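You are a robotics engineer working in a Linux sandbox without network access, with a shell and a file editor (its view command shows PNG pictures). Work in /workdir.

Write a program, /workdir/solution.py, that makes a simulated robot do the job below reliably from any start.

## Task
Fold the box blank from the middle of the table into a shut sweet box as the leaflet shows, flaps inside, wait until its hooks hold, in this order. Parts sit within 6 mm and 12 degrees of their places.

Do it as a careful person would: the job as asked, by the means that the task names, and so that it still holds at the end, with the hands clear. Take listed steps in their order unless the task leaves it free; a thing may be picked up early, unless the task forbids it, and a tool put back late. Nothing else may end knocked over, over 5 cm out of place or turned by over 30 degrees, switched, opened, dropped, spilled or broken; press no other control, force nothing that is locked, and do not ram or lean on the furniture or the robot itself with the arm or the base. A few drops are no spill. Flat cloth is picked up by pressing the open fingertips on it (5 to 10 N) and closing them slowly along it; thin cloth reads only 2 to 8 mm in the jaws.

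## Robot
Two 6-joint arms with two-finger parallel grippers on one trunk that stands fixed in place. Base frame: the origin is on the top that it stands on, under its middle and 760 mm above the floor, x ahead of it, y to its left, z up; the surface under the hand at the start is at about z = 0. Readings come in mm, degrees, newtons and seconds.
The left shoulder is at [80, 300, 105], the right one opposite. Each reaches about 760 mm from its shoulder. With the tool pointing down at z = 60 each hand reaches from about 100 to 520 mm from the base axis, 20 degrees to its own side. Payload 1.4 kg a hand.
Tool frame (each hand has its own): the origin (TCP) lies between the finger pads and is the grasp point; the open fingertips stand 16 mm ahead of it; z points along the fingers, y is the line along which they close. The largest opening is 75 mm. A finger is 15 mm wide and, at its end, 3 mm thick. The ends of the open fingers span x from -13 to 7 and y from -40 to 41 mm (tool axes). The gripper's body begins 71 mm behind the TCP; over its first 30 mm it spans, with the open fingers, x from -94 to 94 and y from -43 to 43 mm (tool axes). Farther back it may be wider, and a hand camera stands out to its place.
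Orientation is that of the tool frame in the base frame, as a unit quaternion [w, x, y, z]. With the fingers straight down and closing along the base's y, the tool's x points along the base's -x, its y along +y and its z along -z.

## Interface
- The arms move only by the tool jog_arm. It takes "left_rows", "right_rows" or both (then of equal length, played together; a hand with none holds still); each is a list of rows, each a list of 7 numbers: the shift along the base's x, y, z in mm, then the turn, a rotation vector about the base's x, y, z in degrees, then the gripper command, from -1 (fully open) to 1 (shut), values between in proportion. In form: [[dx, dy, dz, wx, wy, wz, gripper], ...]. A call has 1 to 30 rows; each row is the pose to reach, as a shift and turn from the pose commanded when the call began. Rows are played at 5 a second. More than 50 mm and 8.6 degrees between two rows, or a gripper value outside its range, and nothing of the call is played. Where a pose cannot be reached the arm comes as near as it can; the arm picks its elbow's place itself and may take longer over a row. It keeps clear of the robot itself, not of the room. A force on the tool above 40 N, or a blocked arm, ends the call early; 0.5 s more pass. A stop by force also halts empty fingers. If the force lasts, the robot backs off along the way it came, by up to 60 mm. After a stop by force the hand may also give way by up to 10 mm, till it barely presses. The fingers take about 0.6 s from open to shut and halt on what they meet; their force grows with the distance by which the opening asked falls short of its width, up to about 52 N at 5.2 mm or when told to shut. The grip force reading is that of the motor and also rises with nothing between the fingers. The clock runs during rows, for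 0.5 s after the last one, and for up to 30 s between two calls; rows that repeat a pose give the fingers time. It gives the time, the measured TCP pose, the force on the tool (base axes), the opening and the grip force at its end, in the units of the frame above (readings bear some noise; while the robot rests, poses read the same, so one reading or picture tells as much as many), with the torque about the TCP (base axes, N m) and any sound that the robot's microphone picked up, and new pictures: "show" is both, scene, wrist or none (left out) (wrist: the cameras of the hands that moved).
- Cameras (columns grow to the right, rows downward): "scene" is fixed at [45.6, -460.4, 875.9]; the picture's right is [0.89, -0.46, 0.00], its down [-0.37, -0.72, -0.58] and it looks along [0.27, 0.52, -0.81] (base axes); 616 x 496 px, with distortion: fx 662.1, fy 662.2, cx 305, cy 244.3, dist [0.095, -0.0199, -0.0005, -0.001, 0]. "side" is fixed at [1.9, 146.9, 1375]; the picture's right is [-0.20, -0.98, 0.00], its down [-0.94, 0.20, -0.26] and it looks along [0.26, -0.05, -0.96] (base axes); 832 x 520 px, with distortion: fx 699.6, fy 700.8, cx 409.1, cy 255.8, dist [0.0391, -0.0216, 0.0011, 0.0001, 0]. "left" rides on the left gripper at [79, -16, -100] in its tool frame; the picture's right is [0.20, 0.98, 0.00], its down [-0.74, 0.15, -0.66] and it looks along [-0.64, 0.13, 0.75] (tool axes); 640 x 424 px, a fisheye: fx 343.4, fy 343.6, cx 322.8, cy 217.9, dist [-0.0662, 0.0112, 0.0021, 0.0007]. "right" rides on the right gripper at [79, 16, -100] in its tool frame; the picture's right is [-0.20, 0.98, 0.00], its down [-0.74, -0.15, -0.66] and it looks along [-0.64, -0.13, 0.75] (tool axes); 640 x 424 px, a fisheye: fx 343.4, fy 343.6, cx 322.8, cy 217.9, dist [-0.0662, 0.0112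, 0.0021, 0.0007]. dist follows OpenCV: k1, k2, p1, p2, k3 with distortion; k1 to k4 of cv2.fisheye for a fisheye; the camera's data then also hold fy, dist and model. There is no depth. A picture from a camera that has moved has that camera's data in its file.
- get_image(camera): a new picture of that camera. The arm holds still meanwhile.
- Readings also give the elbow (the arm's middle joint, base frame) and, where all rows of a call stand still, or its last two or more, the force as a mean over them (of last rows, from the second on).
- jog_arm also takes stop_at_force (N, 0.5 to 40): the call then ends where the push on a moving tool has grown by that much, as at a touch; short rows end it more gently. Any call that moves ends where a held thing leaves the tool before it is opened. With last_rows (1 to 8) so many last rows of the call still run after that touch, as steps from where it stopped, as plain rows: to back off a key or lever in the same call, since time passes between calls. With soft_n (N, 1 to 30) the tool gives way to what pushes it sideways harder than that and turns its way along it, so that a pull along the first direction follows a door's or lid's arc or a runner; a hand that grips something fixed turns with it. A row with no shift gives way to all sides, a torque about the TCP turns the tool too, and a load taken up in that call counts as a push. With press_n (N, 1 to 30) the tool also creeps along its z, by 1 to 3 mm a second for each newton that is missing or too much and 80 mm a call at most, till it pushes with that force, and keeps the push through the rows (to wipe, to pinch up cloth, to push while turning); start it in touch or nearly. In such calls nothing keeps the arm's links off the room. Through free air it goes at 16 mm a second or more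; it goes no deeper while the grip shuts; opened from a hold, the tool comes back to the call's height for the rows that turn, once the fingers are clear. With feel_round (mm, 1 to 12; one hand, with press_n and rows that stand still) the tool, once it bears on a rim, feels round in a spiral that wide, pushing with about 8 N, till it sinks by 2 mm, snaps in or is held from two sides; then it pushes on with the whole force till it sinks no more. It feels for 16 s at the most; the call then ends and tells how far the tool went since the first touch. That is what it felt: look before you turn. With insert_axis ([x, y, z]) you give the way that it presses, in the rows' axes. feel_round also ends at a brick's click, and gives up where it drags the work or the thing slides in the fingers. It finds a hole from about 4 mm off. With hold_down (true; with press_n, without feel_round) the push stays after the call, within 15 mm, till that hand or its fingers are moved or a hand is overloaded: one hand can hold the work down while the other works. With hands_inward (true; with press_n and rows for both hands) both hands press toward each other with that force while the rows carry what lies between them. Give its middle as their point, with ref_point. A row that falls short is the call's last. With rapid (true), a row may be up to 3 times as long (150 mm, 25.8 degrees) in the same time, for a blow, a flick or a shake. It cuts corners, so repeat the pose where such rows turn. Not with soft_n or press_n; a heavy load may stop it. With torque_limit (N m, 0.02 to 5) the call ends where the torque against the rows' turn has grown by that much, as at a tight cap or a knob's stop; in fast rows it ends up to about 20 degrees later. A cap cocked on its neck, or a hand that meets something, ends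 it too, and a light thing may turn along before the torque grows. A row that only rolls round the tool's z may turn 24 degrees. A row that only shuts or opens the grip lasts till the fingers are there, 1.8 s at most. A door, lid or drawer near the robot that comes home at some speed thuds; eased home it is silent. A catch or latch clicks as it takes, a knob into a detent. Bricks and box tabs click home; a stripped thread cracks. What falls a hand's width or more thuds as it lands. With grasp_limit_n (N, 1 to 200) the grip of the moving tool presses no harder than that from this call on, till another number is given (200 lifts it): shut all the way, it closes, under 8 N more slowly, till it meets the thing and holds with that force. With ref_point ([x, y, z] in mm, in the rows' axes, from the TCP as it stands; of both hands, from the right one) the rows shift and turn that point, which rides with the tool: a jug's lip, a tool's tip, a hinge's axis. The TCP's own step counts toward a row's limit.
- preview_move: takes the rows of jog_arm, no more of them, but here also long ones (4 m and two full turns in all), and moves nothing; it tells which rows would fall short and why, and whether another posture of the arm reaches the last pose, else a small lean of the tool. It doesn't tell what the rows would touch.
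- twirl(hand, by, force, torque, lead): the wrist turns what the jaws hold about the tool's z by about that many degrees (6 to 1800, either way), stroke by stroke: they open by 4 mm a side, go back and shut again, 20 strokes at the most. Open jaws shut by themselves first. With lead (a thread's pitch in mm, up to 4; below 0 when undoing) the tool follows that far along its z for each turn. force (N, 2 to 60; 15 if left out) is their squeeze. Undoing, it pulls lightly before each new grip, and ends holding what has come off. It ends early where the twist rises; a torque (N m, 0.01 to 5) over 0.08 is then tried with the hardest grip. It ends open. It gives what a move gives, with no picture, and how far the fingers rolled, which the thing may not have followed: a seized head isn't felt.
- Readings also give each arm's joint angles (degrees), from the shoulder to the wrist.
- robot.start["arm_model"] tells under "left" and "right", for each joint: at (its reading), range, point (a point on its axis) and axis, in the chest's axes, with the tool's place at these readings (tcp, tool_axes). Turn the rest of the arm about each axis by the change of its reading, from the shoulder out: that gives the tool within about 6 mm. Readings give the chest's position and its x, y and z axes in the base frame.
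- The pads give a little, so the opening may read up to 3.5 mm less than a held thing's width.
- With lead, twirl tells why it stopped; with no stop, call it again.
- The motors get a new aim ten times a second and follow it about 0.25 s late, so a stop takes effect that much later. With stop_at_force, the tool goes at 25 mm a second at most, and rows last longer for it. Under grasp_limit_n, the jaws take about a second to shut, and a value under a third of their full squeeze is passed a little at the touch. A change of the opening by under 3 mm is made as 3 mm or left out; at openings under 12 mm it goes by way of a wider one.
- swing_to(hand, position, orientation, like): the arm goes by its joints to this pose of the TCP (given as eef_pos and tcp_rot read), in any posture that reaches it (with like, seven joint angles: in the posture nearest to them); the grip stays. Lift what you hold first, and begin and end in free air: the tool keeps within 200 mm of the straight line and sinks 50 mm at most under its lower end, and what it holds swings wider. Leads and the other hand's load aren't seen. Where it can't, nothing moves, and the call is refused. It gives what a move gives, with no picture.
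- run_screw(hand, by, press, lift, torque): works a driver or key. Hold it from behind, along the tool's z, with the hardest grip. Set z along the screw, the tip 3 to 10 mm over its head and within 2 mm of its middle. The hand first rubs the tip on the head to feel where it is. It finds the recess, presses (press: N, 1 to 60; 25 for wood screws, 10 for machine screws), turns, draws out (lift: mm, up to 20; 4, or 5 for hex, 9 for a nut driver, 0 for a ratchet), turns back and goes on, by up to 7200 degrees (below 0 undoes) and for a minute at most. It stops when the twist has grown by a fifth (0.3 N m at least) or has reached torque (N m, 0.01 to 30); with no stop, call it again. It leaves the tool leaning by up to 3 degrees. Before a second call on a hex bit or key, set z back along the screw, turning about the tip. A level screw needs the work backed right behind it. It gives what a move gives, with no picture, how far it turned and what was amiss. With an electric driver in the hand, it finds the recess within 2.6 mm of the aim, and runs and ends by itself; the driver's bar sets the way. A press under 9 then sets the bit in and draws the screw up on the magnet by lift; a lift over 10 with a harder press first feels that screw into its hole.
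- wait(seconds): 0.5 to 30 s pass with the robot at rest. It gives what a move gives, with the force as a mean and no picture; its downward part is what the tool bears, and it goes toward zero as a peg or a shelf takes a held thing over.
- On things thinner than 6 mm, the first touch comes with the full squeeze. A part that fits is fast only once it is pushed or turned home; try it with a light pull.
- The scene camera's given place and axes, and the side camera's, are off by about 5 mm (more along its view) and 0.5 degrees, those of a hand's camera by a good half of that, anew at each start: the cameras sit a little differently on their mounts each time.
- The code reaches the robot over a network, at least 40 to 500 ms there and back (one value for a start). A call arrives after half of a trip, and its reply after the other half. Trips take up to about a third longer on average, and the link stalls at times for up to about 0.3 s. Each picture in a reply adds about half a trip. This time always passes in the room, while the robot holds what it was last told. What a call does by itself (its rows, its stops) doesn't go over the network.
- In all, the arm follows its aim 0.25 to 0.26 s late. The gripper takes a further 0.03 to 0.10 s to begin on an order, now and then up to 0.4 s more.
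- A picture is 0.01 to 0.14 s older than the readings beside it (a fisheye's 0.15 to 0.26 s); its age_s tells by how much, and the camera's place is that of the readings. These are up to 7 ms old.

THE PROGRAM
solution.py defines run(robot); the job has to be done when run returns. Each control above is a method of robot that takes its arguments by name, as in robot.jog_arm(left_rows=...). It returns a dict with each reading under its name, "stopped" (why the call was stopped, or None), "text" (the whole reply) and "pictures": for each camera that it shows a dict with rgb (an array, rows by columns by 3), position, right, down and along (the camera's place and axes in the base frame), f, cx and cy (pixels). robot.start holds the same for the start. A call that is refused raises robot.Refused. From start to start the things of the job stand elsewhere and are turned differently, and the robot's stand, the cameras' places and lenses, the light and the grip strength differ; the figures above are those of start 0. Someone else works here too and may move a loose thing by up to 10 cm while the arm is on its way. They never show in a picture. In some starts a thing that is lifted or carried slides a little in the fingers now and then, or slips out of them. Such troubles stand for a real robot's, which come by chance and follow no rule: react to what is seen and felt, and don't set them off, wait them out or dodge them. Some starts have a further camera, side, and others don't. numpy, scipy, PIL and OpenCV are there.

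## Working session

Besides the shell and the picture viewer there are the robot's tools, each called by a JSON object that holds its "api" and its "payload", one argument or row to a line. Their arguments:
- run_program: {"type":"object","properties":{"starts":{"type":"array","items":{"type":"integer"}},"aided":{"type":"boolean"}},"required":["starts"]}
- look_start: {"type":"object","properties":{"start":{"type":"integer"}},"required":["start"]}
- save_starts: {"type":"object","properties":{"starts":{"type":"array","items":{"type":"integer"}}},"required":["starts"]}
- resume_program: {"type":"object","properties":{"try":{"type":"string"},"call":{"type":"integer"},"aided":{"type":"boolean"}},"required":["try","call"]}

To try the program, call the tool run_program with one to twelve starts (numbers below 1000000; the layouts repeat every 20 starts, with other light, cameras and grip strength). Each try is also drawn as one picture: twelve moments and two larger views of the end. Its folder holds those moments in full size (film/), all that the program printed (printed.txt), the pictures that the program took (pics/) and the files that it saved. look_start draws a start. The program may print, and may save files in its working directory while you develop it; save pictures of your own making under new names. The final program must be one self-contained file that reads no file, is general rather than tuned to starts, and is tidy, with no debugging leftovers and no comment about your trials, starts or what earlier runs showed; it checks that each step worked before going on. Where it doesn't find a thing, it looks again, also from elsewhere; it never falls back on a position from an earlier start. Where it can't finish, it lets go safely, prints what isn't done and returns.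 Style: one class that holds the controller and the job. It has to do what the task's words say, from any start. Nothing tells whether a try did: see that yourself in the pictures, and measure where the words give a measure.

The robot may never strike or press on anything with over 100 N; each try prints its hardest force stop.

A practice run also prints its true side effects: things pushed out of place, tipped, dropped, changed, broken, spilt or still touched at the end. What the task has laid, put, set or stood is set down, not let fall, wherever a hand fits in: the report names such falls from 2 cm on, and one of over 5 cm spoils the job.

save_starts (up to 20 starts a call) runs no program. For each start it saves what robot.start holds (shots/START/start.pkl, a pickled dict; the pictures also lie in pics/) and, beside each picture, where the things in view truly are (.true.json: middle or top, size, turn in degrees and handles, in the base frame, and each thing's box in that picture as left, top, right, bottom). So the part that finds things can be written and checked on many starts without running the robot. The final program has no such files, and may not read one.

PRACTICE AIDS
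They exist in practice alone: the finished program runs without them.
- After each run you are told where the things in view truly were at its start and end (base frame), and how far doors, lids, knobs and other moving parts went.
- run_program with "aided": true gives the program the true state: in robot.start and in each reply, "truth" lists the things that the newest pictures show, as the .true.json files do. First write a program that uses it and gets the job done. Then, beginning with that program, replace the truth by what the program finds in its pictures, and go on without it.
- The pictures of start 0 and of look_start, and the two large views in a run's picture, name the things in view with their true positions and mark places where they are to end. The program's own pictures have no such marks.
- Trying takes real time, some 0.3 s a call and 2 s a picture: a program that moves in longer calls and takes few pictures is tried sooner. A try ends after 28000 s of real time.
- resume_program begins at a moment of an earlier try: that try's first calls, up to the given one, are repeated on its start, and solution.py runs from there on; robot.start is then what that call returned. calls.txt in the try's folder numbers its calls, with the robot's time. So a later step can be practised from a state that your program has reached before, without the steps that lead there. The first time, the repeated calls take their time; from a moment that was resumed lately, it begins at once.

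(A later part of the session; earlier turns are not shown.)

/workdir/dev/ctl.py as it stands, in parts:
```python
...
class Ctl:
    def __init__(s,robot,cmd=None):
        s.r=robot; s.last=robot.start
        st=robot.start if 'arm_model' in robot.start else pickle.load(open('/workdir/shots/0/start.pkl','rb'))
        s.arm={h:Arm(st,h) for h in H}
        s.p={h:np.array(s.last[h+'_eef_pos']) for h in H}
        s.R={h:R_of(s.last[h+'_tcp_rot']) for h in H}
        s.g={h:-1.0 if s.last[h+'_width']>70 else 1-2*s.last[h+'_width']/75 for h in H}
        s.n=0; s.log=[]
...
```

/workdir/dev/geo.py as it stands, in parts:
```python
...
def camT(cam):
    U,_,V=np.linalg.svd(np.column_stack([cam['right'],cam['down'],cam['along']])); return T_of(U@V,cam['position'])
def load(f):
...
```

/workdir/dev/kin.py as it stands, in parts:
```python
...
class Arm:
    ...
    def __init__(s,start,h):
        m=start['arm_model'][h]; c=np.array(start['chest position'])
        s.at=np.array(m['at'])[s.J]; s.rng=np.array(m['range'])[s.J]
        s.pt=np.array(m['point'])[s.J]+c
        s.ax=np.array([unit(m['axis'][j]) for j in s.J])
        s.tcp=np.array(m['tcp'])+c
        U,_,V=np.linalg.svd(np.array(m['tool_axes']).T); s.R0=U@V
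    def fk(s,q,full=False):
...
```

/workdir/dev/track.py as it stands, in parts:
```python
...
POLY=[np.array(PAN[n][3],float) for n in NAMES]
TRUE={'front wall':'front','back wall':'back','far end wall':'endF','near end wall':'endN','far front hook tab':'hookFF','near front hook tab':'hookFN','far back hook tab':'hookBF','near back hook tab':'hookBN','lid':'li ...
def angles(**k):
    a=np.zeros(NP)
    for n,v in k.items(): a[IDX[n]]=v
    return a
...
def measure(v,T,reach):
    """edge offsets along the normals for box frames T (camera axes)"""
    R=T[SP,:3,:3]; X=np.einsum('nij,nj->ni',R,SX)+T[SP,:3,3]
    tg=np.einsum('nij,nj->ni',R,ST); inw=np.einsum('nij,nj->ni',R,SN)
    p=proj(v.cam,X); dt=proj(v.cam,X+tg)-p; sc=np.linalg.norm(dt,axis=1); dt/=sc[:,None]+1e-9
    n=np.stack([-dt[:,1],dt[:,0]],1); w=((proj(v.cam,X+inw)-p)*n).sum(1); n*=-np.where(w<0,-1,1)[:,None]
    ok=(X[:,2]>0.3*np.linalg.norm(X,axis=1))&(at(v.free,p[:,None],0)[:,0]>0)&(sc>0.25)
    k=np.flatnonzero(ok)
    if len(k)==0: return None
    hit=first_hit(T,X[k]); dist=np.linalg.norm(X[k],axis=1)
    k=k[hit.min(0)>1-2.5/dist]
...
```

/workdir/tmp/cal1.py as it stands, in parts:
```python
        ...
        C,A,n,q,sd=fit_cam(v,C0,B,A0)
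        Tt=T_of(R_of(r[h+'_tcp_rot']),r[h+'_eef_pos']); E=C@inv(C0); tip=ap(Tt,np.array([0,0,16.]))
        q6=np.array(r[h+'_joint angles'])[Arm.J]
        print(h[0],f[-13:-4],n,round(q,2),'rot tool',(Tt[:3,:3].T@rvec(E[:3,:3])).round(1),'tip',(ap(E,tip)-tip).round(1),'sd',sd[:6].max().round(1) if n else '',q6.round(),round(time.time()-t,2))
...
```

```bash
cd /workdir; cat > dev/core.py <<'E'
"""Folds a sweet box from its blank with two arms."""
import itertools

import cv2
import numpy as np
from scipy.spatial.transform import Rotation

# ---------------------------------------------------------------- geometry


def unit(v):
    v = np.asarray(v, float)
    return v / np.linalg.norm(v)


def rot(v):
    """Rotation matrix of a rotation vector in degrees."""
    return cv2.Rodrigues(np.radians(np.asarray(v, float)))[0]


def rotvec(R):
    return Rotation.from_matrix(R).as_rotvec(degrees=True)


def frame(R=np.eye(3), p=(0, 0, 0)):
    T = np.eye(4)
    T[:3, :3], T[:3, 3] = R, p
    return T


def turn_about(point, v):
    R = rot(v)
    return frame(R, point - R @ point)


def inv(T):
    return frame(T[:3, :3].T, -T[:3, :3].T @ T[:3, 3])


def carry(T, X):
    return np.asarray(X, float) @ T[:3, :3].T + T[:3, 3]


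def squared_up(M):
    U, _, V = np.linalg.svd(M)
    return U @ V


def twist(axis, point):
    """Motion of one degree about a line, as (rotation, shift of the origin)."""
    return np.radians(np.r_[axis, np.cross(point, axis)])


def shift(axis):
    return np.r_[0, 0, 0, axis]


def sin(a):
    return np.sin(np.radians(a))


def cos(a):
    return np.cos(np.radians(a))


def project(cam, X):
    """Points in camera axes to pixels."""
    k, x, y, z = cam['dist'], X[..., 0], X[..., 1], X[..., 2]
    if cam['model'] == 'fisheye':
        r = np.hypot(x, y) + 1e-9
        t = np.arctan2(r, z)
        s = t * np.polyval([k[3], k[2], k[1], k[0], 1], t * t) / r
    else:
        z = np.maximum(z, 1)
        s = np.polyval([k[1], k[0], 1], np.minimum((x * x + y * y) / z ** 2, 1)) / z
    return np.stack([cam['f'] * x * s + cam['cx'], cam['fy'] * y * s + cam['cy']], -1)


def rays(cam, px):
    """Pixels to directions in camera axes."""
    k = cam['dist']
    a, b = (px[..., 0] - cam['cx']) / cam['f'], (px[..., 1] - cam['cy']) / cam['fy']
    d = t = np.hypot(a, b) + 1e-9
    fisheye = cam['model'] == 'fisheye'
    for _ in range(8):
        t = d / np.polyval([k[3], k[2], k[1], k[0], 1] if fisheye else [k[1], k[0], 1], t * t)
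    t = t if fisheye else np.arctan(t)
    return np.stack([a / d * np.sin(t), b / d * np.sin(t), np.cos(t)], -1)


def sample(image, px, how=cv2.INTER_LINEAR):
    return cv2.remap(image, px[..., 0].astype(np.float32), px[..., 1].astype(np.float32), how)


# ---------------------------------------------------------------- the blank
# Box axes: u along the floor, v toward the lid, z up. The end at +u is "R", that at -u is "L".
# A panel is (parent, point on its crease, outward direction, outline) on the flat blank.

def blank_panels():
    ear = [(113 + 11 * cos(a), 87 + 11 * sin(a)) for a in np.linspace(-45, 130, 7)]
    hook = [(90.3, 55.3), (130.5, 57), (130.5, 63.5), (117.5, 76), *ear, (103, 93.5), (90.3, 104)]

    def strip(u, v0, v1):
        return [(-u, v0), (u, v0), (u, v1), (-u, v1)]

    panels = {'floor': (None, (0, 0), (0, 1), strip(89, -54, 54)),
              'front': ('floor', (0, -54), (0, -1), strip(90.3, -54, -104)),
              'back': ('floor', (0, 54), (0, 1), strip(90.3, 54, 104.3)),
              'lid': ('back', (0, 104.3), (0, 1), strip(87, 104.3, 210.3)),
              'tuck': ('lid', (0, 210.3), (0, 1), strip(85.5, 210.3, 240))}
    at_each_end = {'end': ('floor', [(89, -53), (138, -53), (138, 53), (89, 53)]),
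                   'fhook': ('front', [(u, -v) for u, v in hook]),
                   'bhook': ('back', hook),
                   'side': ('lid', [(87, 106), (124, 114.5), (124, 201.5), (87, 209.5)]),
                   'corner': ('tuck', [(85.5, 211), (125.5, 218), (125.5, 238), (85.5, 240)])}
    for end, s in (('R', 1), ('L', -1)):
        for name, (parent, outline) in at_each_end.items():
            panels[name + end] = (parent, (s * outline[0][0], 0), (s, 0), [(s * u, v) for u, v in outline])
    return panels


PANELS = blank_panels()
PANEL = {name: i for i, name in enumerate(PANELS)}
PARENT = [PANEL.get(p[0], -1) for p in PANELS.values()]
HINGE = np.array([[*p[1], 0] for p in PANELS.values()], float)
AXIS = np.array([[p[2][1], -p[2][0], 0] for p in PANELS.values()], float)
OUTLINE = [np.array(p[3], float) for p in PANELS.values()]
CARRIED_BY = np.zeros((len(PANELS), len(PANELS)), bool)
for _i in range(1, len(PANELS)):
    CARRIED_BY[_i] = CARRIED_BY[PARENT[_i]] | (np.arange(len(PANELS)) == _i)
RIM, CREASE, SLIT = range(3)


def edge_points(step=4.0):
    """Points on all edges of the flat blank: panel, kind, place, tangent, inward direction."""
    rows = []

    def add(i, a, b, kind, inward):
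        count, t = max(1, round(np.linalg.norm(b - a) / step)), unit(b - a)
        for f in (np.arange(count) + 0.5) / count:
            rows.append([i, kind, *(a + f * (b - a)), 0, *t, 0, -inward * t[1], inward * t[0], 0])

    for i, P in enumerate(OUTLINE):
        Q = np.roll(P, -1, 0)
        inward = np.sign((P[:, 0] * Q[:, 1] - P[:, 1] * Q[:, 0]).sum())
        for a, b in zip(P, Q):
            on = [j for j in range(1, len(PANELS))
                  if abs(np.cross(np.c_[[a, b], [0, 0]] - HINGE[j], AXIS[j])).max() < 0.1]
            if not any(PARENT[j] == i for j in on):
                add(i, a, b, CREASE if i in on else RIM, inward)
    for (end, s), t in itertools.product((('R', 1), ('L', -1)), (1, -1)):
        add(PANEL['end' + end], np.array([110 * s, 27 * t]), np.array([128 * s, 41.7 * t]), SLIT, 1)
    r = np.array(rows)
    return r[:, 0].astype(int), r[:, 1].astype(int), r[:, 2:5], r[:, 5:8], r[:, 8:11]


EDGE_PANEL, EDGE_KIND, EDGE_PLACE, EDGE_TANGENT, EDGE_INWARD = edge_points()


def panel_frames(box, angles):
    T = [box]
    for i in range(1, len(PANELS)):
        T.append(T[PARENT[i]] @ turn_about(HINGE[i], AXIS[i] * angles[i]))
    return np.array(T)


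def first_hit(T, D):
    """How far the rays D go to the nearest panel (frames T in camera axes); inf for a miss."""
    best = np.full(len(D), np.inf)
    for F, a in zip(T, OUTLINE):
        o, d = -F[:3, 3] @ F[:3, :3], D @ F[:3, :3]
        t = -o[2] / np.where(abs(d[:, 2]) < 1e-9, 1e-9, d[:, 2])
        p = o[:2] + t[:, None] * d[:, :2]
        k = np.flatnonzero((t > 0) & (t < best) & (p > a.min(0)).all(1) & (p < a.max(0)).all(1))
        b, x, y = np.roll(a, -1, 0), p[k, :1], p[k, 1:]
        crossing = a[:, 0] + (y - a[:, 1]) * (b[:, 0] - a[:, 0]) / (b[:, 1] - a[:, 1] + 1e-9)
        k = k[(((a[:, 1] > y) != (b[:, 1] > y)) & (x < crossing)).sum(1) % 2 == 1]
        best[k] = t[k]
    return best


# ---------------------------------------------------------------- the robot

HANDS = ('left', 'right')
JOINTS = [0, 1, 3, 4, 5, 6]
TIP = frame(p=(0, 0, 16))
OPEN = 75.0
BALL = np.array([unit(v) for v in itertools.product((-1, 0, 1), repeat=3) if any(v)])


def hand_hulls(width):
    """Convex parts of a hand, in the frame of its fingertips."""
    hulls = []
    for s in (1, -1):
        cuts = [[[x, s * (width / 2 + y), -back] for x, y in ((7, 0), (7, thick), (7 - wide, 0), (7 - wide, 0.6 * thick))]
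                for back, wide, thick in ((0, 10, 1.7), (27, 34, 6.5), (50, 61, 16), (67, 98, 23), (88, 101, 23))]
        hulls += [np.array(a + b) for a, b in zip(cuts, cuts[1:])]
    return hulls + [np.array(list(itertools.product((-94, 10), (-45, 45), (-76, -116))), float)]


class Halt(Exception):
    """A step could not be done."""


# Parts of the estimated state: the box's pose and crease angles; for each arm its joint offsets,
# the shift and tilt of its base and the mount of its camera; the place of the fixed camera.
POSE, ANGLES = slice(0, 6), slice(6, 21)
ARM = {'left': 21, 'right': 38}
MOUNT = {'left': 32, 'right': 49, 'scene': 55}
STATE = 61
CARD_Z = 1.2


class BoxFolder:
    def __init__(self, robot):
        self.robot = robot
        self.now = dict(robot.start)
        self.model = {}
        for hand in HANDS:
            m, chest = robot.start['arm_model'][hand], np.array(robot.start['chest position'])
            self.model[hand] = dict(
                at=np.array(m['at'])[JOINTS], range=np.array(m['range'])[JOINTS],
                point=np.array(m['point'])[JOINTS] + chest, axis=np.array([unit(m['axis'][j]) for j in JOINTS]),
                tool=frame(squared_up(np.array(m['tool_axes']).T), np.array(m['tcp']) + chest) @ TIP)
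        self.aim = {hand: self.read_pose(hand) for hand in HANDS}
        self.width = {hand: OPEN for hand in HANDS}
        self.heard = []
        self.x = np.zeros(STATE)
        self.x[5] = CARD_Z
        self.x[ANGLES] = [0, 35, 0, 0, 30] + [30] * 10
        arm = [2.5] * 6 + [7, 7, 7, 1, 1] + [0.4] * 3 + [3, 3, 4]
        self.P = np.diag(np.array([0.2, 0.2, 30, 100, 100, 0.3] + [1e-3, 20, 3, 3] + [20] * 11
                                  + arm + arm + [0.5] * 3 + [5, 5, 8]) ** 2)

    # ------------------------------------------------------------ kinematics

    def chain(self, hand, q):
        """Fingertip frame, and a point and the direction of each joint's axis."""
        m, T, points, axes = self.model[hand], np.eye(4), [], []
        for point, axis, angle in zip(m['point'], m['axis'], q - m['at']):
            points.append(carry(T, point))
            axes.append(T[:3, :3] @ axis)
            T = T @ turn_about(point, axis * angle)
        return T @ m['tool'], np.array(points), np.array(axes)

    def joints(self, hand):
        return np.array(self.now[hand + '_joint angles'])[JOINTS]

    def read_pose(self, hand):
        w, *xyz = self.now[hand + '_tcp_rot']
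        return frame(Rotation.from_quat([*xyz, w]).as_matrix(), self.now[hand + '_eef_pos']) @ TIP

    def true_chain(self, hand, q, x=None):
        """Like chain, for where the arm truly is at the readings q."""
        c = (self.x if x is None else x)[ARM[hand]:]
        base = frame(p=c[6:9]) @ turn_about(self.model[hand]['point'][0], [c[9], c[10], 0])
        T, points, axes = self.chain(hand, q + c[:6])
        return base @ T, carry(base, points), axes @ base[:3, :3].T

    def pose(self, hand):
        return self.true_chain(hand, self.joints(hand))[0]

    def solve(self, hand, goal, seed=None):
        """Joint readings that truly bring the fingertips to goal; None if out of reach."""
        low, high = (self.model[hand]['range'] + [1.5, -1.5]).T
        toward = goal[:2, 3] - self.model[hand]['point'][0, :2]
        heading = np.degrees(np.arctan2(toward[1], toward[0]))
        for q in [seed] if seed is not None else [[-heading, 10, 80, 50, 90, r] for r in (0, 90, -90)]:
            for _ in range(40):
                T, points, axes = self.true_chain(hand, np.array(q, float))
                miss = np.r_[goal[:3, 3] - T[:3, 3], 150 * np.radians(rotvec(goal[:3, :3] @ T[:3, :3].T))]
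                if abs(miss).max() < 0.03:
                    return np.array(q, float)
                J = np.vstack([np.cross(axes, T[:3, 3] - points).T, 150 * axes.T])
                step = np.degrees(np.linalg.solve(J.T @ J + 25 * np.eye(6), J.T @ miss))
                q = np.clip(q + step * min(1, 25 / abs(step).max()), low, high)
        return None

    # ------------------------------------------------------------ seeing

    @property
    def box(self):
        return self.box_frame(self.x)

    @staticmethod
    def box_frame(x):
        return frame(rot([x[0], x[1], 0]) @ rot([0, 0, x[2]]), x[3:6])

    def angle(self, name):
        return self.x[ANGLES][PANEL[name]]

    def loosen(self, index, spread, value=None):
        """Forgets what is known of one number of the state."""
        self.P[index, :] = self.P[:, index] = 0
        self.P[index, index] = spread ** 2
        if value is not None:
            self.x[index] = value

    def expect(self, spread, **angles):
        for name, value in angles.items():
            self.loosen(ANGLES.start + PANEL[name], spread, value)

    def disturb(self, slide, turn, lift=0.3, tilt=0.3):
        """The box may have moved by so much."""
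        for i, spread in ((0, tilt), (1, tilt), (5, lift)):
            self.loosen(i, spread, CARD_Z if i == 5 else 0)
        self.P[[2, 3, 4], [2, 3, 4]] += np.array([turn, slide, slide]) ** 2

    def camera(self, view, x):
        """A view's camera frame in state x, and the motion that each number of the state gives it."""
        name, i = view['name'], MOUNT[view['name']]
        C, motion = view['given'], np.zeros((STATE, 6))
        if name in HANDS:
            T, points, axes = self.true_chain(name, view['q'], x)
            C = T @ inv(view['read']) @ C
            motion[ARM[name]:i] = ([twist(a, p) for a, p in zip(axes, points)] + [shift(e) for e in np.eye(3)]
                                   + [twist(e, points[0]) for e in np.eye(3)[:2]])
        C = C @ frame(rot(x[i:i + 3]), x[i + 3:i + 6])
        motion[i:i + 6] = [twist(e, C[:3, 3]) for e in C[:3, :3].T] + [shift(e) for e in C[:3, :3].T]
        return C, motion

    def make_view(self, name, cam):
        """A picture's brightness, its likeness to card, and where the robot does not hide it."""
        view = dict(name=name, cam=cam, given=frame(
            squared_up(np.column_stack([cam['right'], cam['down'], cam['along']])), cam['position']))
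        if name in HANDS:
            view.update(q=self.joints(name), read=self.read_pose(name))
        rgb = cam['rgb'].astype(np.float32)
        red, green, blue = cv2.split(np.log(cv2.GaussianBlur(rgb, (0, 0), 1.1) + 10))
        view['card'] = np.clip((green - blue - 0.5 * np.maximum(red - green - 0.45, 0) - 0.01) / 0.24, 0, 1)
        view['light'] = np.log(cv2.GaussianBlur(rgb.mean(2), (0, 0), 0.9) + 10)
        free = view['free'] = np.zeros(red.shape, np.uint8)
        free[3:-3, 3:-3] = 1
        if name in HANDS:
            free &= cv2.circle(np.zeros_like(free), (round(cam['cx']), round(cam['cy'])), 335, 1, -1)
        to_camera = inv(self.camera(view, self.x)[0])
        for hand in HANDS:
            T, points, _ = self.true_chain(hand, self.joints(hand))
            hulls = [carry(T, h) for h in hand_hulls(self.now[hand + '_width'])]
            if hand != name:
                links = [*points, carry(T, [-44, 0, -116])]
                hulls += [np.vstack([a + 42 * BALL, b + 42 * BALL]) for a, b in zip(links, links[1:])]
                eye = carry(T, [89, -18 if hand == 'left' else 18, -127])
                hulls.append(np.vstack([eye + 26 * BALL, carry(T, [0, 0, -116]) + 12 * BALL]))
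            for h in hulls:
                f = np.linspace(0, 1, 4)[:, None, None, None]
                X = carry(to_camera, (f * h[:, None] + (1 - f) * h[None]).reshape(-1, 3))
                X = X[X[:, 2] > 0.1 * np.linalg.norm(X, axis=1)]
                if len(X) > 2:
                    hull = cv2.convexHull(project(cam, X).round().astype(np.int32))
                    cv2.fillConvexPoly(free, hull, 0)
                    cv2.polylines(free, [hull], True, 0, 21 if name in HANDS else 9)
        return view

    @staticmethod
    def edge_scores(view, T, reach):
        """For the edge points in sight: how much the picture looks like such an edge, across it."""
        cam, R = view['cam'], T[EDGE_PANEL, :3, :3]
        X = np.einsum('nij,nj->ni', R, EDGE_PLACE) + T[EDGE_PANEL, :3, 3]
        p = project(cam, X)
        along = project(cam, X + np.einsum('nij,nj->ni', R, EDGE_TANGENT)) - p
        inward = project(cam, X + np.einsum('nij,nj->ni', R, EDGE_INWARD)) - p
        scale, far = np.linalg.norm(along, axis=1) + 1e-9, np.linalg.norm(X, axis=1)
        along /= scale[:, None]
        n = along[:, ::-1] * [-1, 1]
        n *= np.where((inward * n).sum(1) < 0, 1, -1)[:, None]
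        k = np.flatnonzero((X[:, 2] > 0.3 * far) & (scale > 0.25)
                           & (sample(view['free'], p[:, None], cv2.INTER_NEAREST)[:, 0] > 0))
        k = k[first_hit(T, X[k]) > 1 - 2.5 / far[k]]
        if len(k) < 10:
            return None
        X, p, n, along, scale, kind = X[k], p[k], n[k], along[k], scale[k], EDGE_KIND[k]
        within, beyond, farther = np.isfinite(first_hit(T, rays(cam, np.vstack(
            [p + n * o for o in (-3, 2.5, min(reach, 6) + 1)])))).reshape(3, -1)
        outline = within & ~beyond & ~farther & (kind != SLIT)
        fold = ~within & beyond & farther & (kind == CREASE)
        across = np.arange(-reach - 3, reach + 3.5)
        grid = (p[:, None, None] + n[:, None, None] * across[None, :, None, None]
                + (along * np.clip(1.4 * scale, 1, 3.5)[:, None])[:, None, None] * np.linspace(-1, 1, 5)[:, None])

        def profile(image):
            a = sample(image, grid.reshape(len(k), -1, 2)).reshape(len(k), -1, 5).mean(2)
            return {d: a[:, 3 + d:len(across) - 3 + d] for d in range(-3, 4)}

        c, light, free = profile(view['card']), profile(view['light']), profile(view['free'])
        step = (c[-1] + c[-2] - c[1] - c[2]) / 2
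        ridge = light[0] - (light[-2] + light[2] + light[-3] + light[3]) / 4
        sharp = abs(light[-1] - light[1])
        on_card = (np.minimum(c[-3], c[3]) > 0.25) & (within & beyond)[:, None]
        inner = np.choose(kind[:, None], [np.maximum(1.5 * ridge - 0.5 * sharp, sharp) / 0.04,
                                          np.maximum(2.2 * ridge - 0.5 * sharp, 0.8 * sharp) / 0.03, -ridge / 0.03])
        score = np.select([outline[:, None], fold[:, None], on_card],
                          [step * (3.75 + 5 * np.minimum(sharp, 0.25)), -5 * step, inner])
        score = np.maximum(score, 0) * (np.minimum(free[-3], free[3]) > 0.9)
        return dict(k=k, X=X, p=p, n=n, scale=scale, outline=outline | fold, inner=within & beyond, score=score)

    def find_edges(self, view, T, reach):
        """Adds how far from its expected place each edge point is seen, and a weight."""
        m = self.edge_scores(view, T, reach)
        if m:
            S, across = m['score'], np.arange(-reach, reach + 0.5)
            peak = np.zeros(S.shape, bool)
            peak[:, 1:-1] = (S[:, 1:-1] >= S[:, :-2]) & (S[:, 1:-1] > S[:, 2:])
            j = (np.minimum(S, 2.5 + 0.1 * S) * peak * np.exp(-(across / reach) ** 2)).argmax(1)
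            i, j = np.arange(len(S)), np.clip(j, 1, len(across) - 2)
            a, b, c = S[i, j - 1], S[i, j], S[i, j + 1]
            m['offset'] = across[j] + np.clip(0.5 * (a - c) / np.minimum(a - 2 * b + c, -1e-6), -0.5, 0.5)
            m['weight'] = (np.where(m['outline'], 1, 0.7 if reach <= 6 else 0.25)
                           * (peak[i, j] & (b > 1)) * np.minimum(m['scale'], 1))
        return m

    def linearise(self, views, x, reach):
        """Rows d(offset)/d(state, each camera's own wobble), offsets and weights."""
        panels = panel_frames(self.box_frame(x), x[ANGLES])
        box = ([twist(e, x[3:6]) for e in np.eye(3)] + [shift(e) for e in np.eye(3)]
               + [twist(F[:3, :3] @ a, carry(F, p)) for F, a, p in zip(panels, AXIS, HINGE)])
        out = []
        for i, view in enumerate(views):
            C, motion = self.camera(view, x)
            pivot, own = carry(C, [0, 0, 130]), slice(STATE + 6 * i, STATE + 6 * i + 6)
            C = frame(p=x[own][3:]) @ turn_about(pivot, x[own][:3]) @ C
            m = view['edges'] = self.find_edges(view, inv(C) @ panels, reach)
            view['panels'] = inv(C) @ panels
            if not m:
                continue
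            g = np.stack([((project(view['cam'], m['X'] + 0.01 * e) - m['p']) * m['n']).sum(1) / 0.01
                          for e in np.eye(3)], 1) @ C[:3, :3].T
            h = np.hstack([np.cross(carry(C, m['X']), g), g])
            J = np.zeros((len(h), len(x)))
            J[:, :STATE] = -h @ motion.T
            J[:, :ANGLES.stop] = h @ np.array(box).T
            J[:, ANGLES] *= CARRIED_BY[EDGE_PANEL[m['k']]]
            J[:, own] = -h @ np.array([twist(e, pivot) for e in np.eye(3)] + [shift(e) for e in np.eye(3)]).T
            out.append((J, m['offset'], m['weight']))
        return [np.concatenate(part) for part in zip(*out)]

    def fit(self, views, reaches=(28, 20, 14, 10, 7, 5, 4, 4), start=None):
        """The state that fits the views best, its covariance and the share of the outline that is seen."""
        prior = np.r_[self.x, np.zeros(6 * len(views))]
        known = np.diag(np.r_[np.zeros(STATE), np.tile([0.3] * 3 + [0.9] * 3, len(views)) ** -2.0])
        known[:STATE, :STATE] = np.linalg.inv(self.P)
        x = prior.copy()
        if start is not None:
            x[:STATE] = start
        for reach in reaches:
            rows = self.linearise(views, x, reach)
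            if not rows:
                return self.x, self.P, 0.0
            (J, offset, weight), spread, step = rows, max(reach / 4, 1), np.zeros(len(x))
            for widen in (2.5, 1, 1, 1, 1, 1):
                w = weight / (1 + ((offset - J @ step) / (widen * spread)) ** 2) ** 2 / (2 * spread) ** 2
                H = J.T @ (J * w[:, None]) + known
                step = np.linalg.solve(H, J.T @ (w * offset) - known @ (x - prior))
            x += step
        self.linearise(views, x, 4)
        found = [((m['weight'] > 0) & (abs(m['offset']) < 2))[m['outline']] for m in (v['edges'] for v in views) if m]
        return x[:STATE], np.linalg.inv(H)[:STATE, :STATE], sum(f.sum() for f in found) / (10 + sum(map(len, found)))

    def search(self, view, span, turns, allowed=None):
        """Where the box's shadow on the table, as the camera casts it, best covers card: (score, yaw, x, y)."""
        C, cell, size = self.camera(view, self.x)[0], 3.0, 100
        count = size + round(span / cell)
        axis = np.arange(-count, count + 1) * cell
        X = carry(inv(C), np.dstack([*np.meshgrid(self.x[3] + axis, self.x[4] + axis), np.zeros((len(axis),) * 2)]))
        px = project(view['cam'], X)
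        seen = sample(view['free'], px, cv2.INTER_NEAREST) * (X[..., 2] > 0.3 * np.linalg.norm(X, axis=2))
        evidence = (np.clip(3 * sample(view['card'], px) - 1.3, -1, 1) * seen).astype(np.float32)
        places = axis[size:-size]
        mask = 1 if allowed is None else allowed(*np.meshgrid(self.x[3] + places, self.x[4] + places))
        best = (0.0, *self.x[2:5])
        for yaw in self.x[2] + np.array(turns):
            shadow = np.zeros((2 * size + 1,) * 2, np.uint8)
            for F, outline in zip(panel_frames(frame(rot([0, 0, yaw]), self.x[3:6]), self.x[ANGLES]), OUTLINE):
                ray = carry(F, np.c_[outline, np.zeros(len(outline))]) - C[:3, 3]
                ground = C[:2, 3] + ray[:, :2] * C[2, 3] / np.maximum(-ray[:, 2:], 10)
                cv2.fillPoly(shadow, [((ground - self.x[3:5]) / cell + size).round().astype(np.int32)], 1)
            inner, outer = cv2.erode(shadow, np.ones((11, 11))), cv2.dilate(shadow, np.ones((11, 11)))
            template = (2.0 * shadow - 0.7 * inner - outer).astype(np.float32)
            score = cv2.matchTemplate(evidence, template, cv2.TM_CCORR) * mask / abs(template).sum()
            row, column = np.unravel_index(score.argmax(), score.shape)
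            best = max(best, (score.max(), yaw, self.x[3] + places[column], self.x[4] + places[row]))
        return best

    def state_for(self, view, place):
        """The likeliest state in which this view shows the box at place (yaw, x, y)."""
        to_place = np.zeros((3, 6))
        to_place[0, 2] = np.degrees(1)
        to_place[1:] = np.array([np.r_[np.cross(self.x[3:6], e), e] for e in np.eye(3)[:2]])
        J = -to_place @ self.camera(view, self.x)[1].T
        J[:, 2:5] = np.eye(3)
        return self.x + self.P @ J.T @ np.linalg.solve(J @ self.P @ J.T + np.eye(3), np.array(place) - self.x[2:5])
E
cat > dev/viz.py <<'E'
import sys,json,pickle,glob
from core import *
np.set_printoptions(suppress=True,linewidth=220,precision=1)
TRUE={'front wall':'front','back wall':'back','far end wall':'endR','near end wall':'endL','far front hook tab':'fhookR','near front hook tab':'fhookL','far back hook tab':'bhookR','near back hook tab':'bhookL','lid':'lid','tuck flap':'tuck','far lid side flap':'sideR','near lid side flap':'sideL','far lid corner tab':'cornerR','near lid corner tab':'cornerL'}
A0=np.array([dict(floor=0,front=51.5,back=-1.4,endR=23.9,endL=37.8,fhookR=10,fhookL=20,bhookR=24,bhookL=61.9,lid=1,tuck=34,sideR=33.9,sideL=31.9,cornerR=16,cornerL=41.9)[n] for n in PANELS])
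def load(f):
    c=json.load(open(f[:-4]+'.json')); c['rgb']=cv2.imread(f)[...,::-1].copy(); return c
def overlay(v,k=1,text=''):
    im=cv2.resize(v['cam']['rgb'][...,::-1],None,fx=k,fy=k,interpolation=cv2.INTER_CUBIC); m=v.get('edges')
    im[cv2.resize(cv2.morphologyEx(v['free'],cv2.MORPH_GRADIENT,np.ones((2,2))),(im.shape[1],im.shape[0]),interpolation=0)>0]=(255,128,0)
    if m:
      for p,d,w,u in zip(m['p'],m['offset'],m['weight'],m['outline']|m['inner']):
        cv2.circle(im,tuple(((p+.5)*k).astype(int)),1,(0,255,0) if w>0 and abs(d)<2 else (0,0,255) if u else (255,255,0),-1)
    cv2.putText(im,text,(5,im.shape[0]-8),0,0.6,(0,255,255),2)
    return im
def sheet(ims,cols,sc,out='/workdir/tmp/m.png'):
    ims=[cv2.resize(i,None,fx=sc,fy=sc,interpolation=cv2.INTER_AREA) for i in ims]
    h=max(i.shape[0] for i in ims); w=max(i.shape[1] for i in ims)
    ims=[cv2.copyMakeBorder(i,0,h-i.shape[0],0,w-i.shape[1],0) for i in ims]
    while len(ims)%cols: ims.append(np.zeros((h,w,3),np.uint8))
    cv2.imwrite(out,np.vstack([np.hstack(ims[j:j+cols]) for j in range(0,len(ims),cols)]))
class Fake:
    def __init__(s,n): s.start=pickle.load(open(f'/workdir/shots/{n}/start.pkl','rb'))
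E
cat > tmp/det.py <<'E'
import sys,time; sys.path.insert(0,'dev')
from viz import *
ims=[]
for n in range(20):
    r=Fake(n); j=BoxFolder(r); t=time.time()
    T=json.load(open(f'shots/{n}/pics/000_scene.true.json'))['things'][0]['centre']
    v=j.make_view('scene',r.start['pictures']['scene']); j.x[3:5]=310,0
    s=j.search(v,220,range(-180,180,6)); j.x[2:5]=s[1:]
    s2=j.search(v,20,range(-8,9,2)); j.x[2:5]=s2[1:]; j.P[[2,3,4],[2,3,4]]=[9,64,64]
    x,P,q=j.fit([v],(10,7,5,4,4))
    print(n,round(s[0],2),np.array(s[1:])-[9,*T[:2]],round(q,2),x[2:5]-[9,*T[:2]],(x[ANGLES]-A0).round(),round(time.time()-t,1))
    ims.append(overlay(v,1,str(n)))
sheet(ims[:12],4,.6)
E
python3 tmp/det.py
```

```text
0 0.71 [-3. -1.  1.] 0.8 [-0.2  5.3  1.9] [  0.  -1.   2.  -0.  -1.  -4.   7.  -0.   3.  18.   0.   8. -32.  -2.  -4.] 1.2
1 0.78 [ 3. -1. 18.] 0.88 [-1.  -3.4 14.5] [  0.  -1.   2.   0.   1.  -2.   8.  -1.  -6.  -3.  -8.   7. -17.  -2.  -9.] 1.1
2 0.56 [3. 6. 7.] 0.83 [ 0.  -5.1  7.4] [  0.   3.   1.  -0.  -0.  -9.  19.  -7. -12.  13.   1.   6. -32.  -1.  -2.] 0.7
3 0.61 [ 3.  5. -2.] 0.92 [-0.3 -1.  -7.4] [  0.   1.   1.   0.   1.   0.   3.   3.  -3.  -0. -17.   5. -32.   9.  -7.] 0.8
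4 0.69 [ 3.  5. -1.] 0.91 [-0.1  3.8 -1.9] [  0.   2.   1.  -0.  -2.  -1.   2.   0.  -5.  -2.  -6.   5. -31.  -4.  -6.] 0.7
5 0.66 [-3. -4.  4.] 0.78 [-0.8  3.9  6.7] [  0.  -1.   2.   0.   0.  -6.   6.  -0.   6.  22.   1.   9. -32.  -1.  -4.] 0.5
6 0.63 [ 3.  5. -5.] 0.88 [-0.1  5.3 -2.8] [  0.   1.   2.  -0.  -1.  -6.   8.  -2.   7.  17.   0.   2. -32.  -1.  -3.] 1.1
7 0.68 [-3. -4. 13.] 0.79 [-0.2  0.9 12.9] [  0.  -0.   2.   0.  -2.  -4.  20.  -2.  -8.   8.  -1.  15. -32.  -4.  -3.] 1.3
8 0.41 [ 3. 11.  5.] 0.89 [-0.4  2.2  0.6] [  0.   4.   1.  -1.   1.   1.   3.   2.  -3.   1. -19.   7. -38. -11. -11.] 0.9
9 0.61 [-3.  2. -5.] 0.79 [-0.8  9.  -4.1] [  0.   2.   2.  -0.  -0.  -6.  23.  -2.   6.  21.   1.  10. -32.  -1.  -3.] 1.1
10 0.49 [-3. -1. -5.] 0.88 [-0.7  0.2 -3. ] [  0.   2.   2.  -1.  -2.   1.  11.   4.  -0.   3. -22.   2. -23.   6. -13.] 1.7
11 0.55 [ 3. 11.  4.] 0.78 [-0.3  4.2  3.6] [  0. -17.   2.  -0.  -3.   2.  20.   2.   1.   4.   1.  17. -32.  -3.  -2.] 1.0
12 0.55 [3. 3. 0.] 0.77 [-0.5 -5.   1.5] [  0.   2.   2.  -0.  -1.  -7.  27.  -1.  -0.  15.   3.  11. -32.  -0.  -2.] 0.6
13 0.74 [3. 2. 8.] 0.86 [-0.3 -1.3  5.6] [  0.  12.   2.  -1.   0.   5.   8.   7.  -0.   1.  -9.  10. -34.  -5.  -4.] 0.8
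14 0.55 [ 3. -3. 13.] 0.73 [ 0.1 -8.4 15.5] [  0.  -1.   2.  -0.  -2.  -3.  28.  -2.  -1.  12.   0.  10. -32.  -2.  -2.] 0.9
15 0.68 [ 3. -1. -5.] 0.83 [-0.4 -8.8 -8.9] [  0.   1.   1.   0.  -1.  -4.  16.  -1.   8.  18.   2.  11. -32.  -1.  -3.] 0.4
16 0.54 [3. 9. 1.] 0.85 [-0.1  5.8 -2.2] [  0.   2.   2.  -0.  -0.  -2.  18.   2.   1.  14.   2.  11. -32.  -0.  -4.] 0.7
17 0.73 [3. 8. 1.] 0.89 [-0.2  5.2 -4.1] [  0.  -1.   1.   0.   1.  -0.  14.   2.  -4.  -1.  -7.   3. -24.  -3.  -8.] 1.6
18 0.75 [-3.  5. 19.] 0.85 [-0.3  7.  11.4] [  0.  -0.   3.   0.  -2.  -2.  10.   2.   7.  15.  -0.   9. -32.  -4.  -5.] 0.6
19 0.78 [ 3.  5. -2.] 0.92 [-0.7  1.8 -4.1] [  0.   2.   1.  -0.  -1.  -1.   2.   0.  -5.  -3.  -7.   5. -29.  -4.  -4.] 0.6
```

```bash
cd /workdir; python3 - <<'E'
s=open('dev/core.py').read()
s=s.replace("""        self.aim = {hand: self.read_pose(hand) for hand in HANDS}
""","""        self.aim = {hand: self.joints(hand) for hand in HANDS}
""")
s=s.replace("""        self.heard = []
""","""        self.heard = []
        self.views = []
""")
s=s.replace("""        self.P[index, :] = self.P[:, index] = 0
""","""        self.views = []
        self.P[index, :] = self.P[:, index] = 0
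""")
s=s.replace("def edge_scores(view, T, reach):","def edge_scores(view, T, reach, wanted=True):")
s=s.replace("k = np.flatnonzero((X[:, 2] > 0.3 * far) & (scale > 0.25)\n","k = np.flatnonzero(wanted & (X[:, 2] > 0.3 * far) & (scale > 0.25)\n")
s=s.replace("        if len(k) < 10:\n","        if len(k) < 2:\n")
s=s.replace('''    def fit(self, views, reaches=(28, 20, 14, 10, 7, 5, 4, 4), start=None):
        """The state that fits the views best, its covariance and the share of the outline that is seen."""
        prior = np.r_[self.x, np.zeros(6 * len(views))]
        known = np.diag(np.r_[np.zeros(STATE), np.tile([0.3] * 3 + [0.9] * 3, len(views)) ** -2.0])
        known[:STATE, :STATE] = np.linalg.inv(self.P)
        x = prior.copy()
        if start is not None:
            x[:STATE] = start
        for reach in reaches:
            rows = self.linearise(views, x, reach)
            if not rows:
                return self.x, self.P, 0.0
''','''    def fit(self, start, reaches):
        """The state that fits the views best, its covariance and the share of the outline that is seen."""
        views, wobble = self.views, np.zeros(6 * len(self.views))
        prior, x = np.r_[self.prior[0], wobble], np.r_[start, wobble]
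        known = np.diag(np.r_[np.zeros(STATE), np.tile([0.3] * 3 + [0.9] * 3, len(views)) ** -2.0])
        known[:STATE, :STATE] = np.linalg.inv(self.prior[1])
        for reach in reaches:
            rows = self.linearise(views, x, reach)
            if not rows:
                return *self.prior, 0.0
''')
s=s.replace('''    def search(self, view''','''    def scan_angles(self, x):
        """Tries each doubtful crease over its range and keeps the angle whose edges are seen best."""
        x = x.copy()
        boxes = [view['panels'][0] for view in self.views]
        angles, expected = x[ANGLES], self.prior[0][ANGLES]
        for i, spread in enumerate(np.sqrt(np.diag(self.prior[1])[ANGLES])):
            if spread < 4:
                continue
            trials, merits = [angles[i], *np.arange(-3 * spread, 3 * spread, 3.5) + expected[i]], []
            for angles[i] in trials:
                merit = -((angles[i] - expected[i]) / spread) ** 2
                for view, box in zip(self.views, boxes):
                    m = self.edge_scores(view, panel_frames(box, angles), 2, EDGE_PANEL == i)
                    if m:
                        merit += ((np.clip(m['score'].max(1), 0, 2) - 0.8) * np.minimum(m['scale'], 1)
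                                  * np.where(m['outline'], 1, 0.5 * m['inner'])).sum()
                merits.append(merit)
            angles[i] = trials[np.argmax(merits)]
        return x

    def absorb(self, views, anywhere=False):
        """Updates the state from new views; gives the share of the outline that is seen where it should be."""
        if not self.views:
            self.prior = self.x.copy(), self.P.copy()
        self.views += views
        start = self.x
        for view in views if anywhere else []:
            _, *place = self.search(view, 70, range(-15, 16, 3))
            start = start + self.state_for(view, place) - self.x
        x, _, _ = self.fit(start, (20, 14, 10, 7, 5))
        self.x, self.P, share = self.fit(self.scan_angles(x), (7, 5, 4, 4))
        return share

    def search(self, view''')
s+='''
    # ------------------------------------------------------------ moving

    def call(self, tool, **arguments):
        reply = getattr(self.robot, tool)(**arguments)
        self.now.update(reply)
        self.heard += [line for line in reply['text'].lower().split('\\n') if line.startswith('heard')]
        return reply

    def aimed(self, hand):
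        return self.true_chain(hand, self.aim[hand])[0]

    def play(self, steps, hold=0, **options):
        """Plays steps, for each hand a list of (joints, opening). False if that was stopped."""
        steps = {hand: s + s[-1:] * (hold + max(map(len, steps.values())) - len(s)) for hand, s in steps.items()}
        for first in range(0, max(map(len, steps.values())), 30):
            rows = {}
            for hand, s in steps.items():
                A = self.chain(hand, self.aim[hand])[0] @ inv(TIP)
                poses = [(self.chain(hand, q)[0] @ inv(TIP), w) for q, w in s[first:first + 30]]
                rows[hand + '_rows'] = [np.r_[T[:3, 3] - A[:3, 3], rotvec(T[:3, :3] @ A[:3, :3].T),
                                              np.clip(1 - 2 * w / OPEN, -1, 1)].tolist() for T, w in poses]
            stopped = self.call('jog_arm', show='none', **rows, **options)['stopped']
            for hand, s in steps.items():
                self.aim[hand], self.width[hand] = s[first:first + 30][-1]
                if stopped:
                    self.aim[hand] = self.joints(hand)
            if stopped:
                return False
        return True

    def move(self, paths, speed=12, turn=6, **options):
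        """Takes the hands through their way points (frame, opening) in straight lines, at speed mm a row."""
        paths = {hand: [(self.aimed(hand), self.width[hand])] + list(path) for hand, path in paths.items()}
        steps = {hand: [(self.aim[hand], self.width[hand])] for hand in paths}
        for k in range(1, max(map(len, paths.values()))):
            legs = {hand: (*path[min(k, len(path)) - 1], *path[min(k, len(path) - 1)]) for hand, path in paths.items()}
            count = max(int(np.ceil(max(np.linalg.norm(B[:3, 3] - A[:3, 3]) / speed, abs(b - a) / 25, 1,
                                        np.linalg.norm(rotvec(B[:3, :3] @ A[:3, :3].T)) / turn)))
                        for A, a, B, b in legs.values())
            for (hand, (A, a, B, b)), f in itertools.product(legs.items(), np.arange(1, count + 1) / count):
                T = frame(rot(f * rotvec(B[:3, :3] @ A[:3, :3].T)) @ A[:3, :3], A[:3, 3] + f * (B[:3, 3] - A[:3, 3]))
                q = self.solve(hand, T, steps[hand][-1][0])
                if q is None:
                    raise Halt(f'the {hand} hand cannot reach {T[:3, 3].round()}')
                steps[hand].append((q, a + f * (b - a)))
        return self.play({hand: s[1:] for hand, s in steps.items()}, **options)

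    def travel(self, paths, **options):
        """Takes the hands through way points in free air, by their joints."""
        steps = {}
        for hand, path in paths.items():
            q, w, steps[hand] = self.aim[hand], self.width[hand], []
            for T, width in path:
                goal = self.solve(hand, T)
                if goal is None:
                    raise Halt(f'the {hand} hand cannot reach {T[:3, 3].round()}')
                marks = [self.chain(hand, q + f * (goal - q))[0] for f in np.linspace(0, 1, 7)]
                count = int(np.ceil(6 * max(max(np.linalg.norm(B[:3, 3] - A[:3, 3]) / 36, 0.1,
                                                np.linalg.norm(rotvec(B[:3, :3] @ A[:3, :3].T)) / 8.2)
                                            for A, B in zip(marks, marks[1:]))))
                steps[hand] += [(q + f * (goal - q), w + f * (width - w)) for f in np.arange(1, count + 1) / count]
                q, w = goal, width
        return self.play(steps, **options)

    def look(self, *cameras, anywhere=False):
        self.call('wait', seconds=0.5)
        views = [self.make_view(name, self.call('get_image', camera=name)['pictures'][name]) for name in cameras]
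        return self.absorb(views, anywhere)
'''
open('dev/core.py','w').write(s)
E
cat > tmp/cal3.py <<'E'
import sys,time; sys.path.insert(0,'dev')
from viz import *
for d,n in (('runs/008_start0',0),('runs/008_start7',7)):
    r=Fake(n); j=BoxFolder(r); L=pickle.load(open(d+'/log.pkl','rb')); old=pickle.load(open(d+'/cal.pkl','rb'))
    v=j.make_view('scene',r.start['pictures']['scene']); j.x[3:5]=310,0
    s=j.search(v,220,range(-180,180,6)); j.x[2:5]=s[1:]; j.P[[2,3,4],[2,3,4]]=[16,100,100]
    D={}
    for h in HANDS:
        fs=sorted(glob.glob(d+f'/pics/*_{h}.png'))[1:]; rs=[r for r in L if h in r['pics']]
        if h=='left': fs=fs[4:]; rs=rs[4:]
        D[h]=list(zip(fs,rs))
    for i in range(6):
        for h in HANDS:
            f,rr=D[h][i]; j.now.update(rr); t=time.time()
            if i==3 and h=='left': j.disturb(.1,.1)
            q=j.absorb([j.make_view(h,load(f))],anywhere=i==0)
            E=[]
            for o in old:
                if o['h']==h and o['qual']>.7:
                    true=inv(frame(rot([0,0,9]),[290,-10,1.2]))@o['C']; est=inv(j.box)@j.camera(dict(name=h,given=o['C0'],q=o['q'],read=o['Tt']@TIP),j.x)[0]
                    E.append(np.r_[carry(est,[0,0,130])-carry(true,[0,0,130]),rotvec(est[:3,:3]@true[:3,:3].T)])
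            print(i,h[0],round(q,2),(j.x[ANGLES]-A0).round(),'rms',np.sqrt(np.mean(np.square(E),0)),'mount',j.x[MOUNT[h]:MOUNT[h]+6],round(time.time()-t,1))
E
python3 tmp/cal3.py
```

```text
0 l 0.88 [  0.  -7.  -0.  -1.  -9.   6.  20.   6.  -3.   4.   1.   2.  -2.  -3. -11.] rms [2.7 3.3 2.9 0.9 0.7 0.2] mount [ 0.   0.  -0.   0.   0.5 -0.1] 1.8
0 r 0.87 [  0.  -6.  -0.   0.  -9.  -5.  29.  -5.  -3.   3.  -1.   0.  -2.  -2. -11.] rms [3.6 2.9 2.3 1.  1.4 0.5] mount [ 0.  -0.  -0.   0.3  0.3  0. ] 4.6
1 l 0.89 [ 0. -6. -1.  0. -9. -1.  6. -3. -3.  3. -1.  0. -2. -3.  7.] rms [1.4 2.2 1.7 0.6 0.5 0.2] mount [ 0.  -0.  -0.  -1.   2.4  3.7] 4.8
1 r 0.89 [ 0. -6. -0.  0. -6. -2.  6. -4. -5.  0. -0.  3. -1. -1.  4.] rms [2.4 3.  1.5 0.2 0.3 0.2] mount [-0.4  0.1  0.1 -0.7 -1.4 -0.9] 4.7
2 l 0.91 [ 0. -7. -0.  0. -7. -2.  4. -4. -5.  1. -1.  3. -1. -1.  3.] rms [1.2 1.6 1.5 0.3 0.5 0.2] mount [ 0.  -0.1 -0.1 -0.8  1.4  4. ] 7.0
2 r 0.91 [ 0. -7. -0.  0. -7. -2.  4. -4. -5.  1. -0.  3. -1. -1.  4.] rms [1.6 1.9 1.  0.2 0.3 0.2] mount [-0.4  0.1  0.1 -1.5 -1.  -2. ] 7.4
3 l 0.79 [ 0. -7. -0.  0. -6. -2.  4. -4. -5.  1. -0.  3. -1. -1.  2.] rms [1.6 1.2 1.2 0.3 0.5 0.2] mount [ 0.  -0.1 -0.1 -0.8  1.5  3.3] 0.1
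3 r 0.86 [ 0. -6. -0.  0. -6. -2.  3. -4. -5.  0. -0.  3. -1. -1.  2.] rms [1.7 1.8 1.  0.3 0.3 0.2] mount [-0.4  0.1  0.1 -1.3 -1.1 -2.2] 0.2
4 l 0.86 [ 0. -6. -0.  0. -6. -2.  3. -4. -5.  0. -0.  3. -1. -1.  1.] rms [1.2 1.3 1.4 0.3 0.5 0.2] mount [ 0.  -0.1 -0.1 -1.   1.5  3. ] 0.3
4 r 0.82 [ 0. -6. -0.  0. -6. -2.  3. -4. -4.  0. -0.  3. -1. -1.  0.] rms [1.6 1.3 1.1 0.3 0.3 0.2] mount [-0.3  0.1  0.1 -1.8 -0.6 -3.4] 0.4
5 l 0.83 [ 0. -6. -0.  0. -6. -2.  3. -4. -5. -0. -0.  3. -1. -1. -0.] rms [1.2 1.1 1.3 0.3 0.5 0.2] mount [ 0.1 -0.  -0.1 -0.9  0.9  3.4] 0.5
5 r 0.82 [ 0. -6. -1.  1. -6. -2.  3. -4. -5. -0. -0.  3. -1. -1. -0.] rms [1.4 1.2 1.  0.3 0.3 0.2] mount [-0.3  0.1  0.2 -2.4 -0.4 -3.8] 0.6
0 l 0.87 [  0.  -8.   2.  -2.  -4.   6.  20.   1.  -5.  -1.   2.   4.  -1.  -5. -12.] rms [3.9 5.6 2.8 1.2 0.5 0.3] mount [-0.  -0.   0.   0.7 -0.9  0.4] 1.5
0 r 0.84 [  0.  -8.   1.  -1.  -6.  -3.  17.  -2.  -5.  -0.   1.   3.  -1.  -0. -12.] rms [4.3 1.8 2.1 1.3 1.  0.5] mount [ 0.  -0.   0.  -0.   0.5  0.5] 2.9
1 l 0.87 [ 0. -6.  0. -0. -5. -2.  5. -3. -5. -0.  0.  3. -1. -2.  2.] rms [1.4 2.  0.9 0.7 0.6 0.3] mount [-0.2 -0.2 -0.  -1.4  0.6  3.7] 4.1
1 r 0.88 [ 0. -7.  0.  0. -4. -1.  5. -3. -5. -1. -0.  3. -1. -1.  1.] rms [1.9 2.2 1.4 0.3 0.5 0.2] mount [-0.3  0.   0.1 -0.8 -0.5 -0.2] 5.7
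2 l 0.89 [ 0. -7. -0.  0. -4. -2.  3. -4. -6. -1. -0.  3. -1. -1.  2.] rms [2.  1.5 1.3 0.5 0.6 0.3] mount [-0.1 -0.2 -0.1 -1.  -0.9  6.3] 6.0
2 r 0.88 [ 0. -7. -0.  0. -4. -3.  3. -4. -6. -1. -0.  4. -1. -1.  1.] rms [1.8 1.5 1.2 0.3 0.5 0.3] mount [-0.3 -0.1  0.  -1.4 -0.3 -0.8] 8.1
3 l 0.79 [ 0. -7. -0.  0. -4. -3.  3. -4. -6. -1.  0.  4. -1. -1.  1.] rms [1.3 1.2 0.7 0.4 0.4 0.3] mount [-0.2 -0.3 -0.2 -0.4 -0.3  6.1] 0.2
3 r 0.85 [ 0. -7. -0.  0. -4. -2.  3. -4. -6. -2. -0.  3. -1. -1.  1.] rms [1.7 2.  1.  0.3 0.4 0.2] mount [-0.3 -0.1 -0.  -0.9  0.3 -0.6] 0.3
4 l 0.87 [ 0. -7. -0.  0. -4. -2.  2. -4. -5. -1. -0.  4. -1. -1.  2.] rms [1.1 1.1 1.  0.3 0.3 0.2] mount [-0.1 -0.3 -0.2 -0.6  0.2  6.2] 0.5
4 r 0.82 [ 0. -6. -0.  0. -4. -2.  2. -4. -5. -1. -0.  3. -1. -1. -1.] rms [1.6 1.7 1.1 0.3 0.3 0.3] mount [-0.3 -0.1 -0.  -1.5  0.8 -1.6] 1.0
5 l 0.83 [ 0. -6. -1.  0. -4. -2.  2. -4. -5. -2. -0.  3. -1. -1. -1.] rms [1.1 1.  0.8 0.3 0.3 0.2] mount [-0.1 -0.3 -0.2 -0.8  0.3  6.2] 1.3
5 r 0.82 [ 0. -6. -0.  0. -3. -2.  3. -4. -5. -2. -0.  3. -1. -1. -1.] rms [1.7 1.6 1.  0.4 0.3 0.3] mount [-0.2 -0.1  0.  -1.7  0.8 -1.6] 0.9
```

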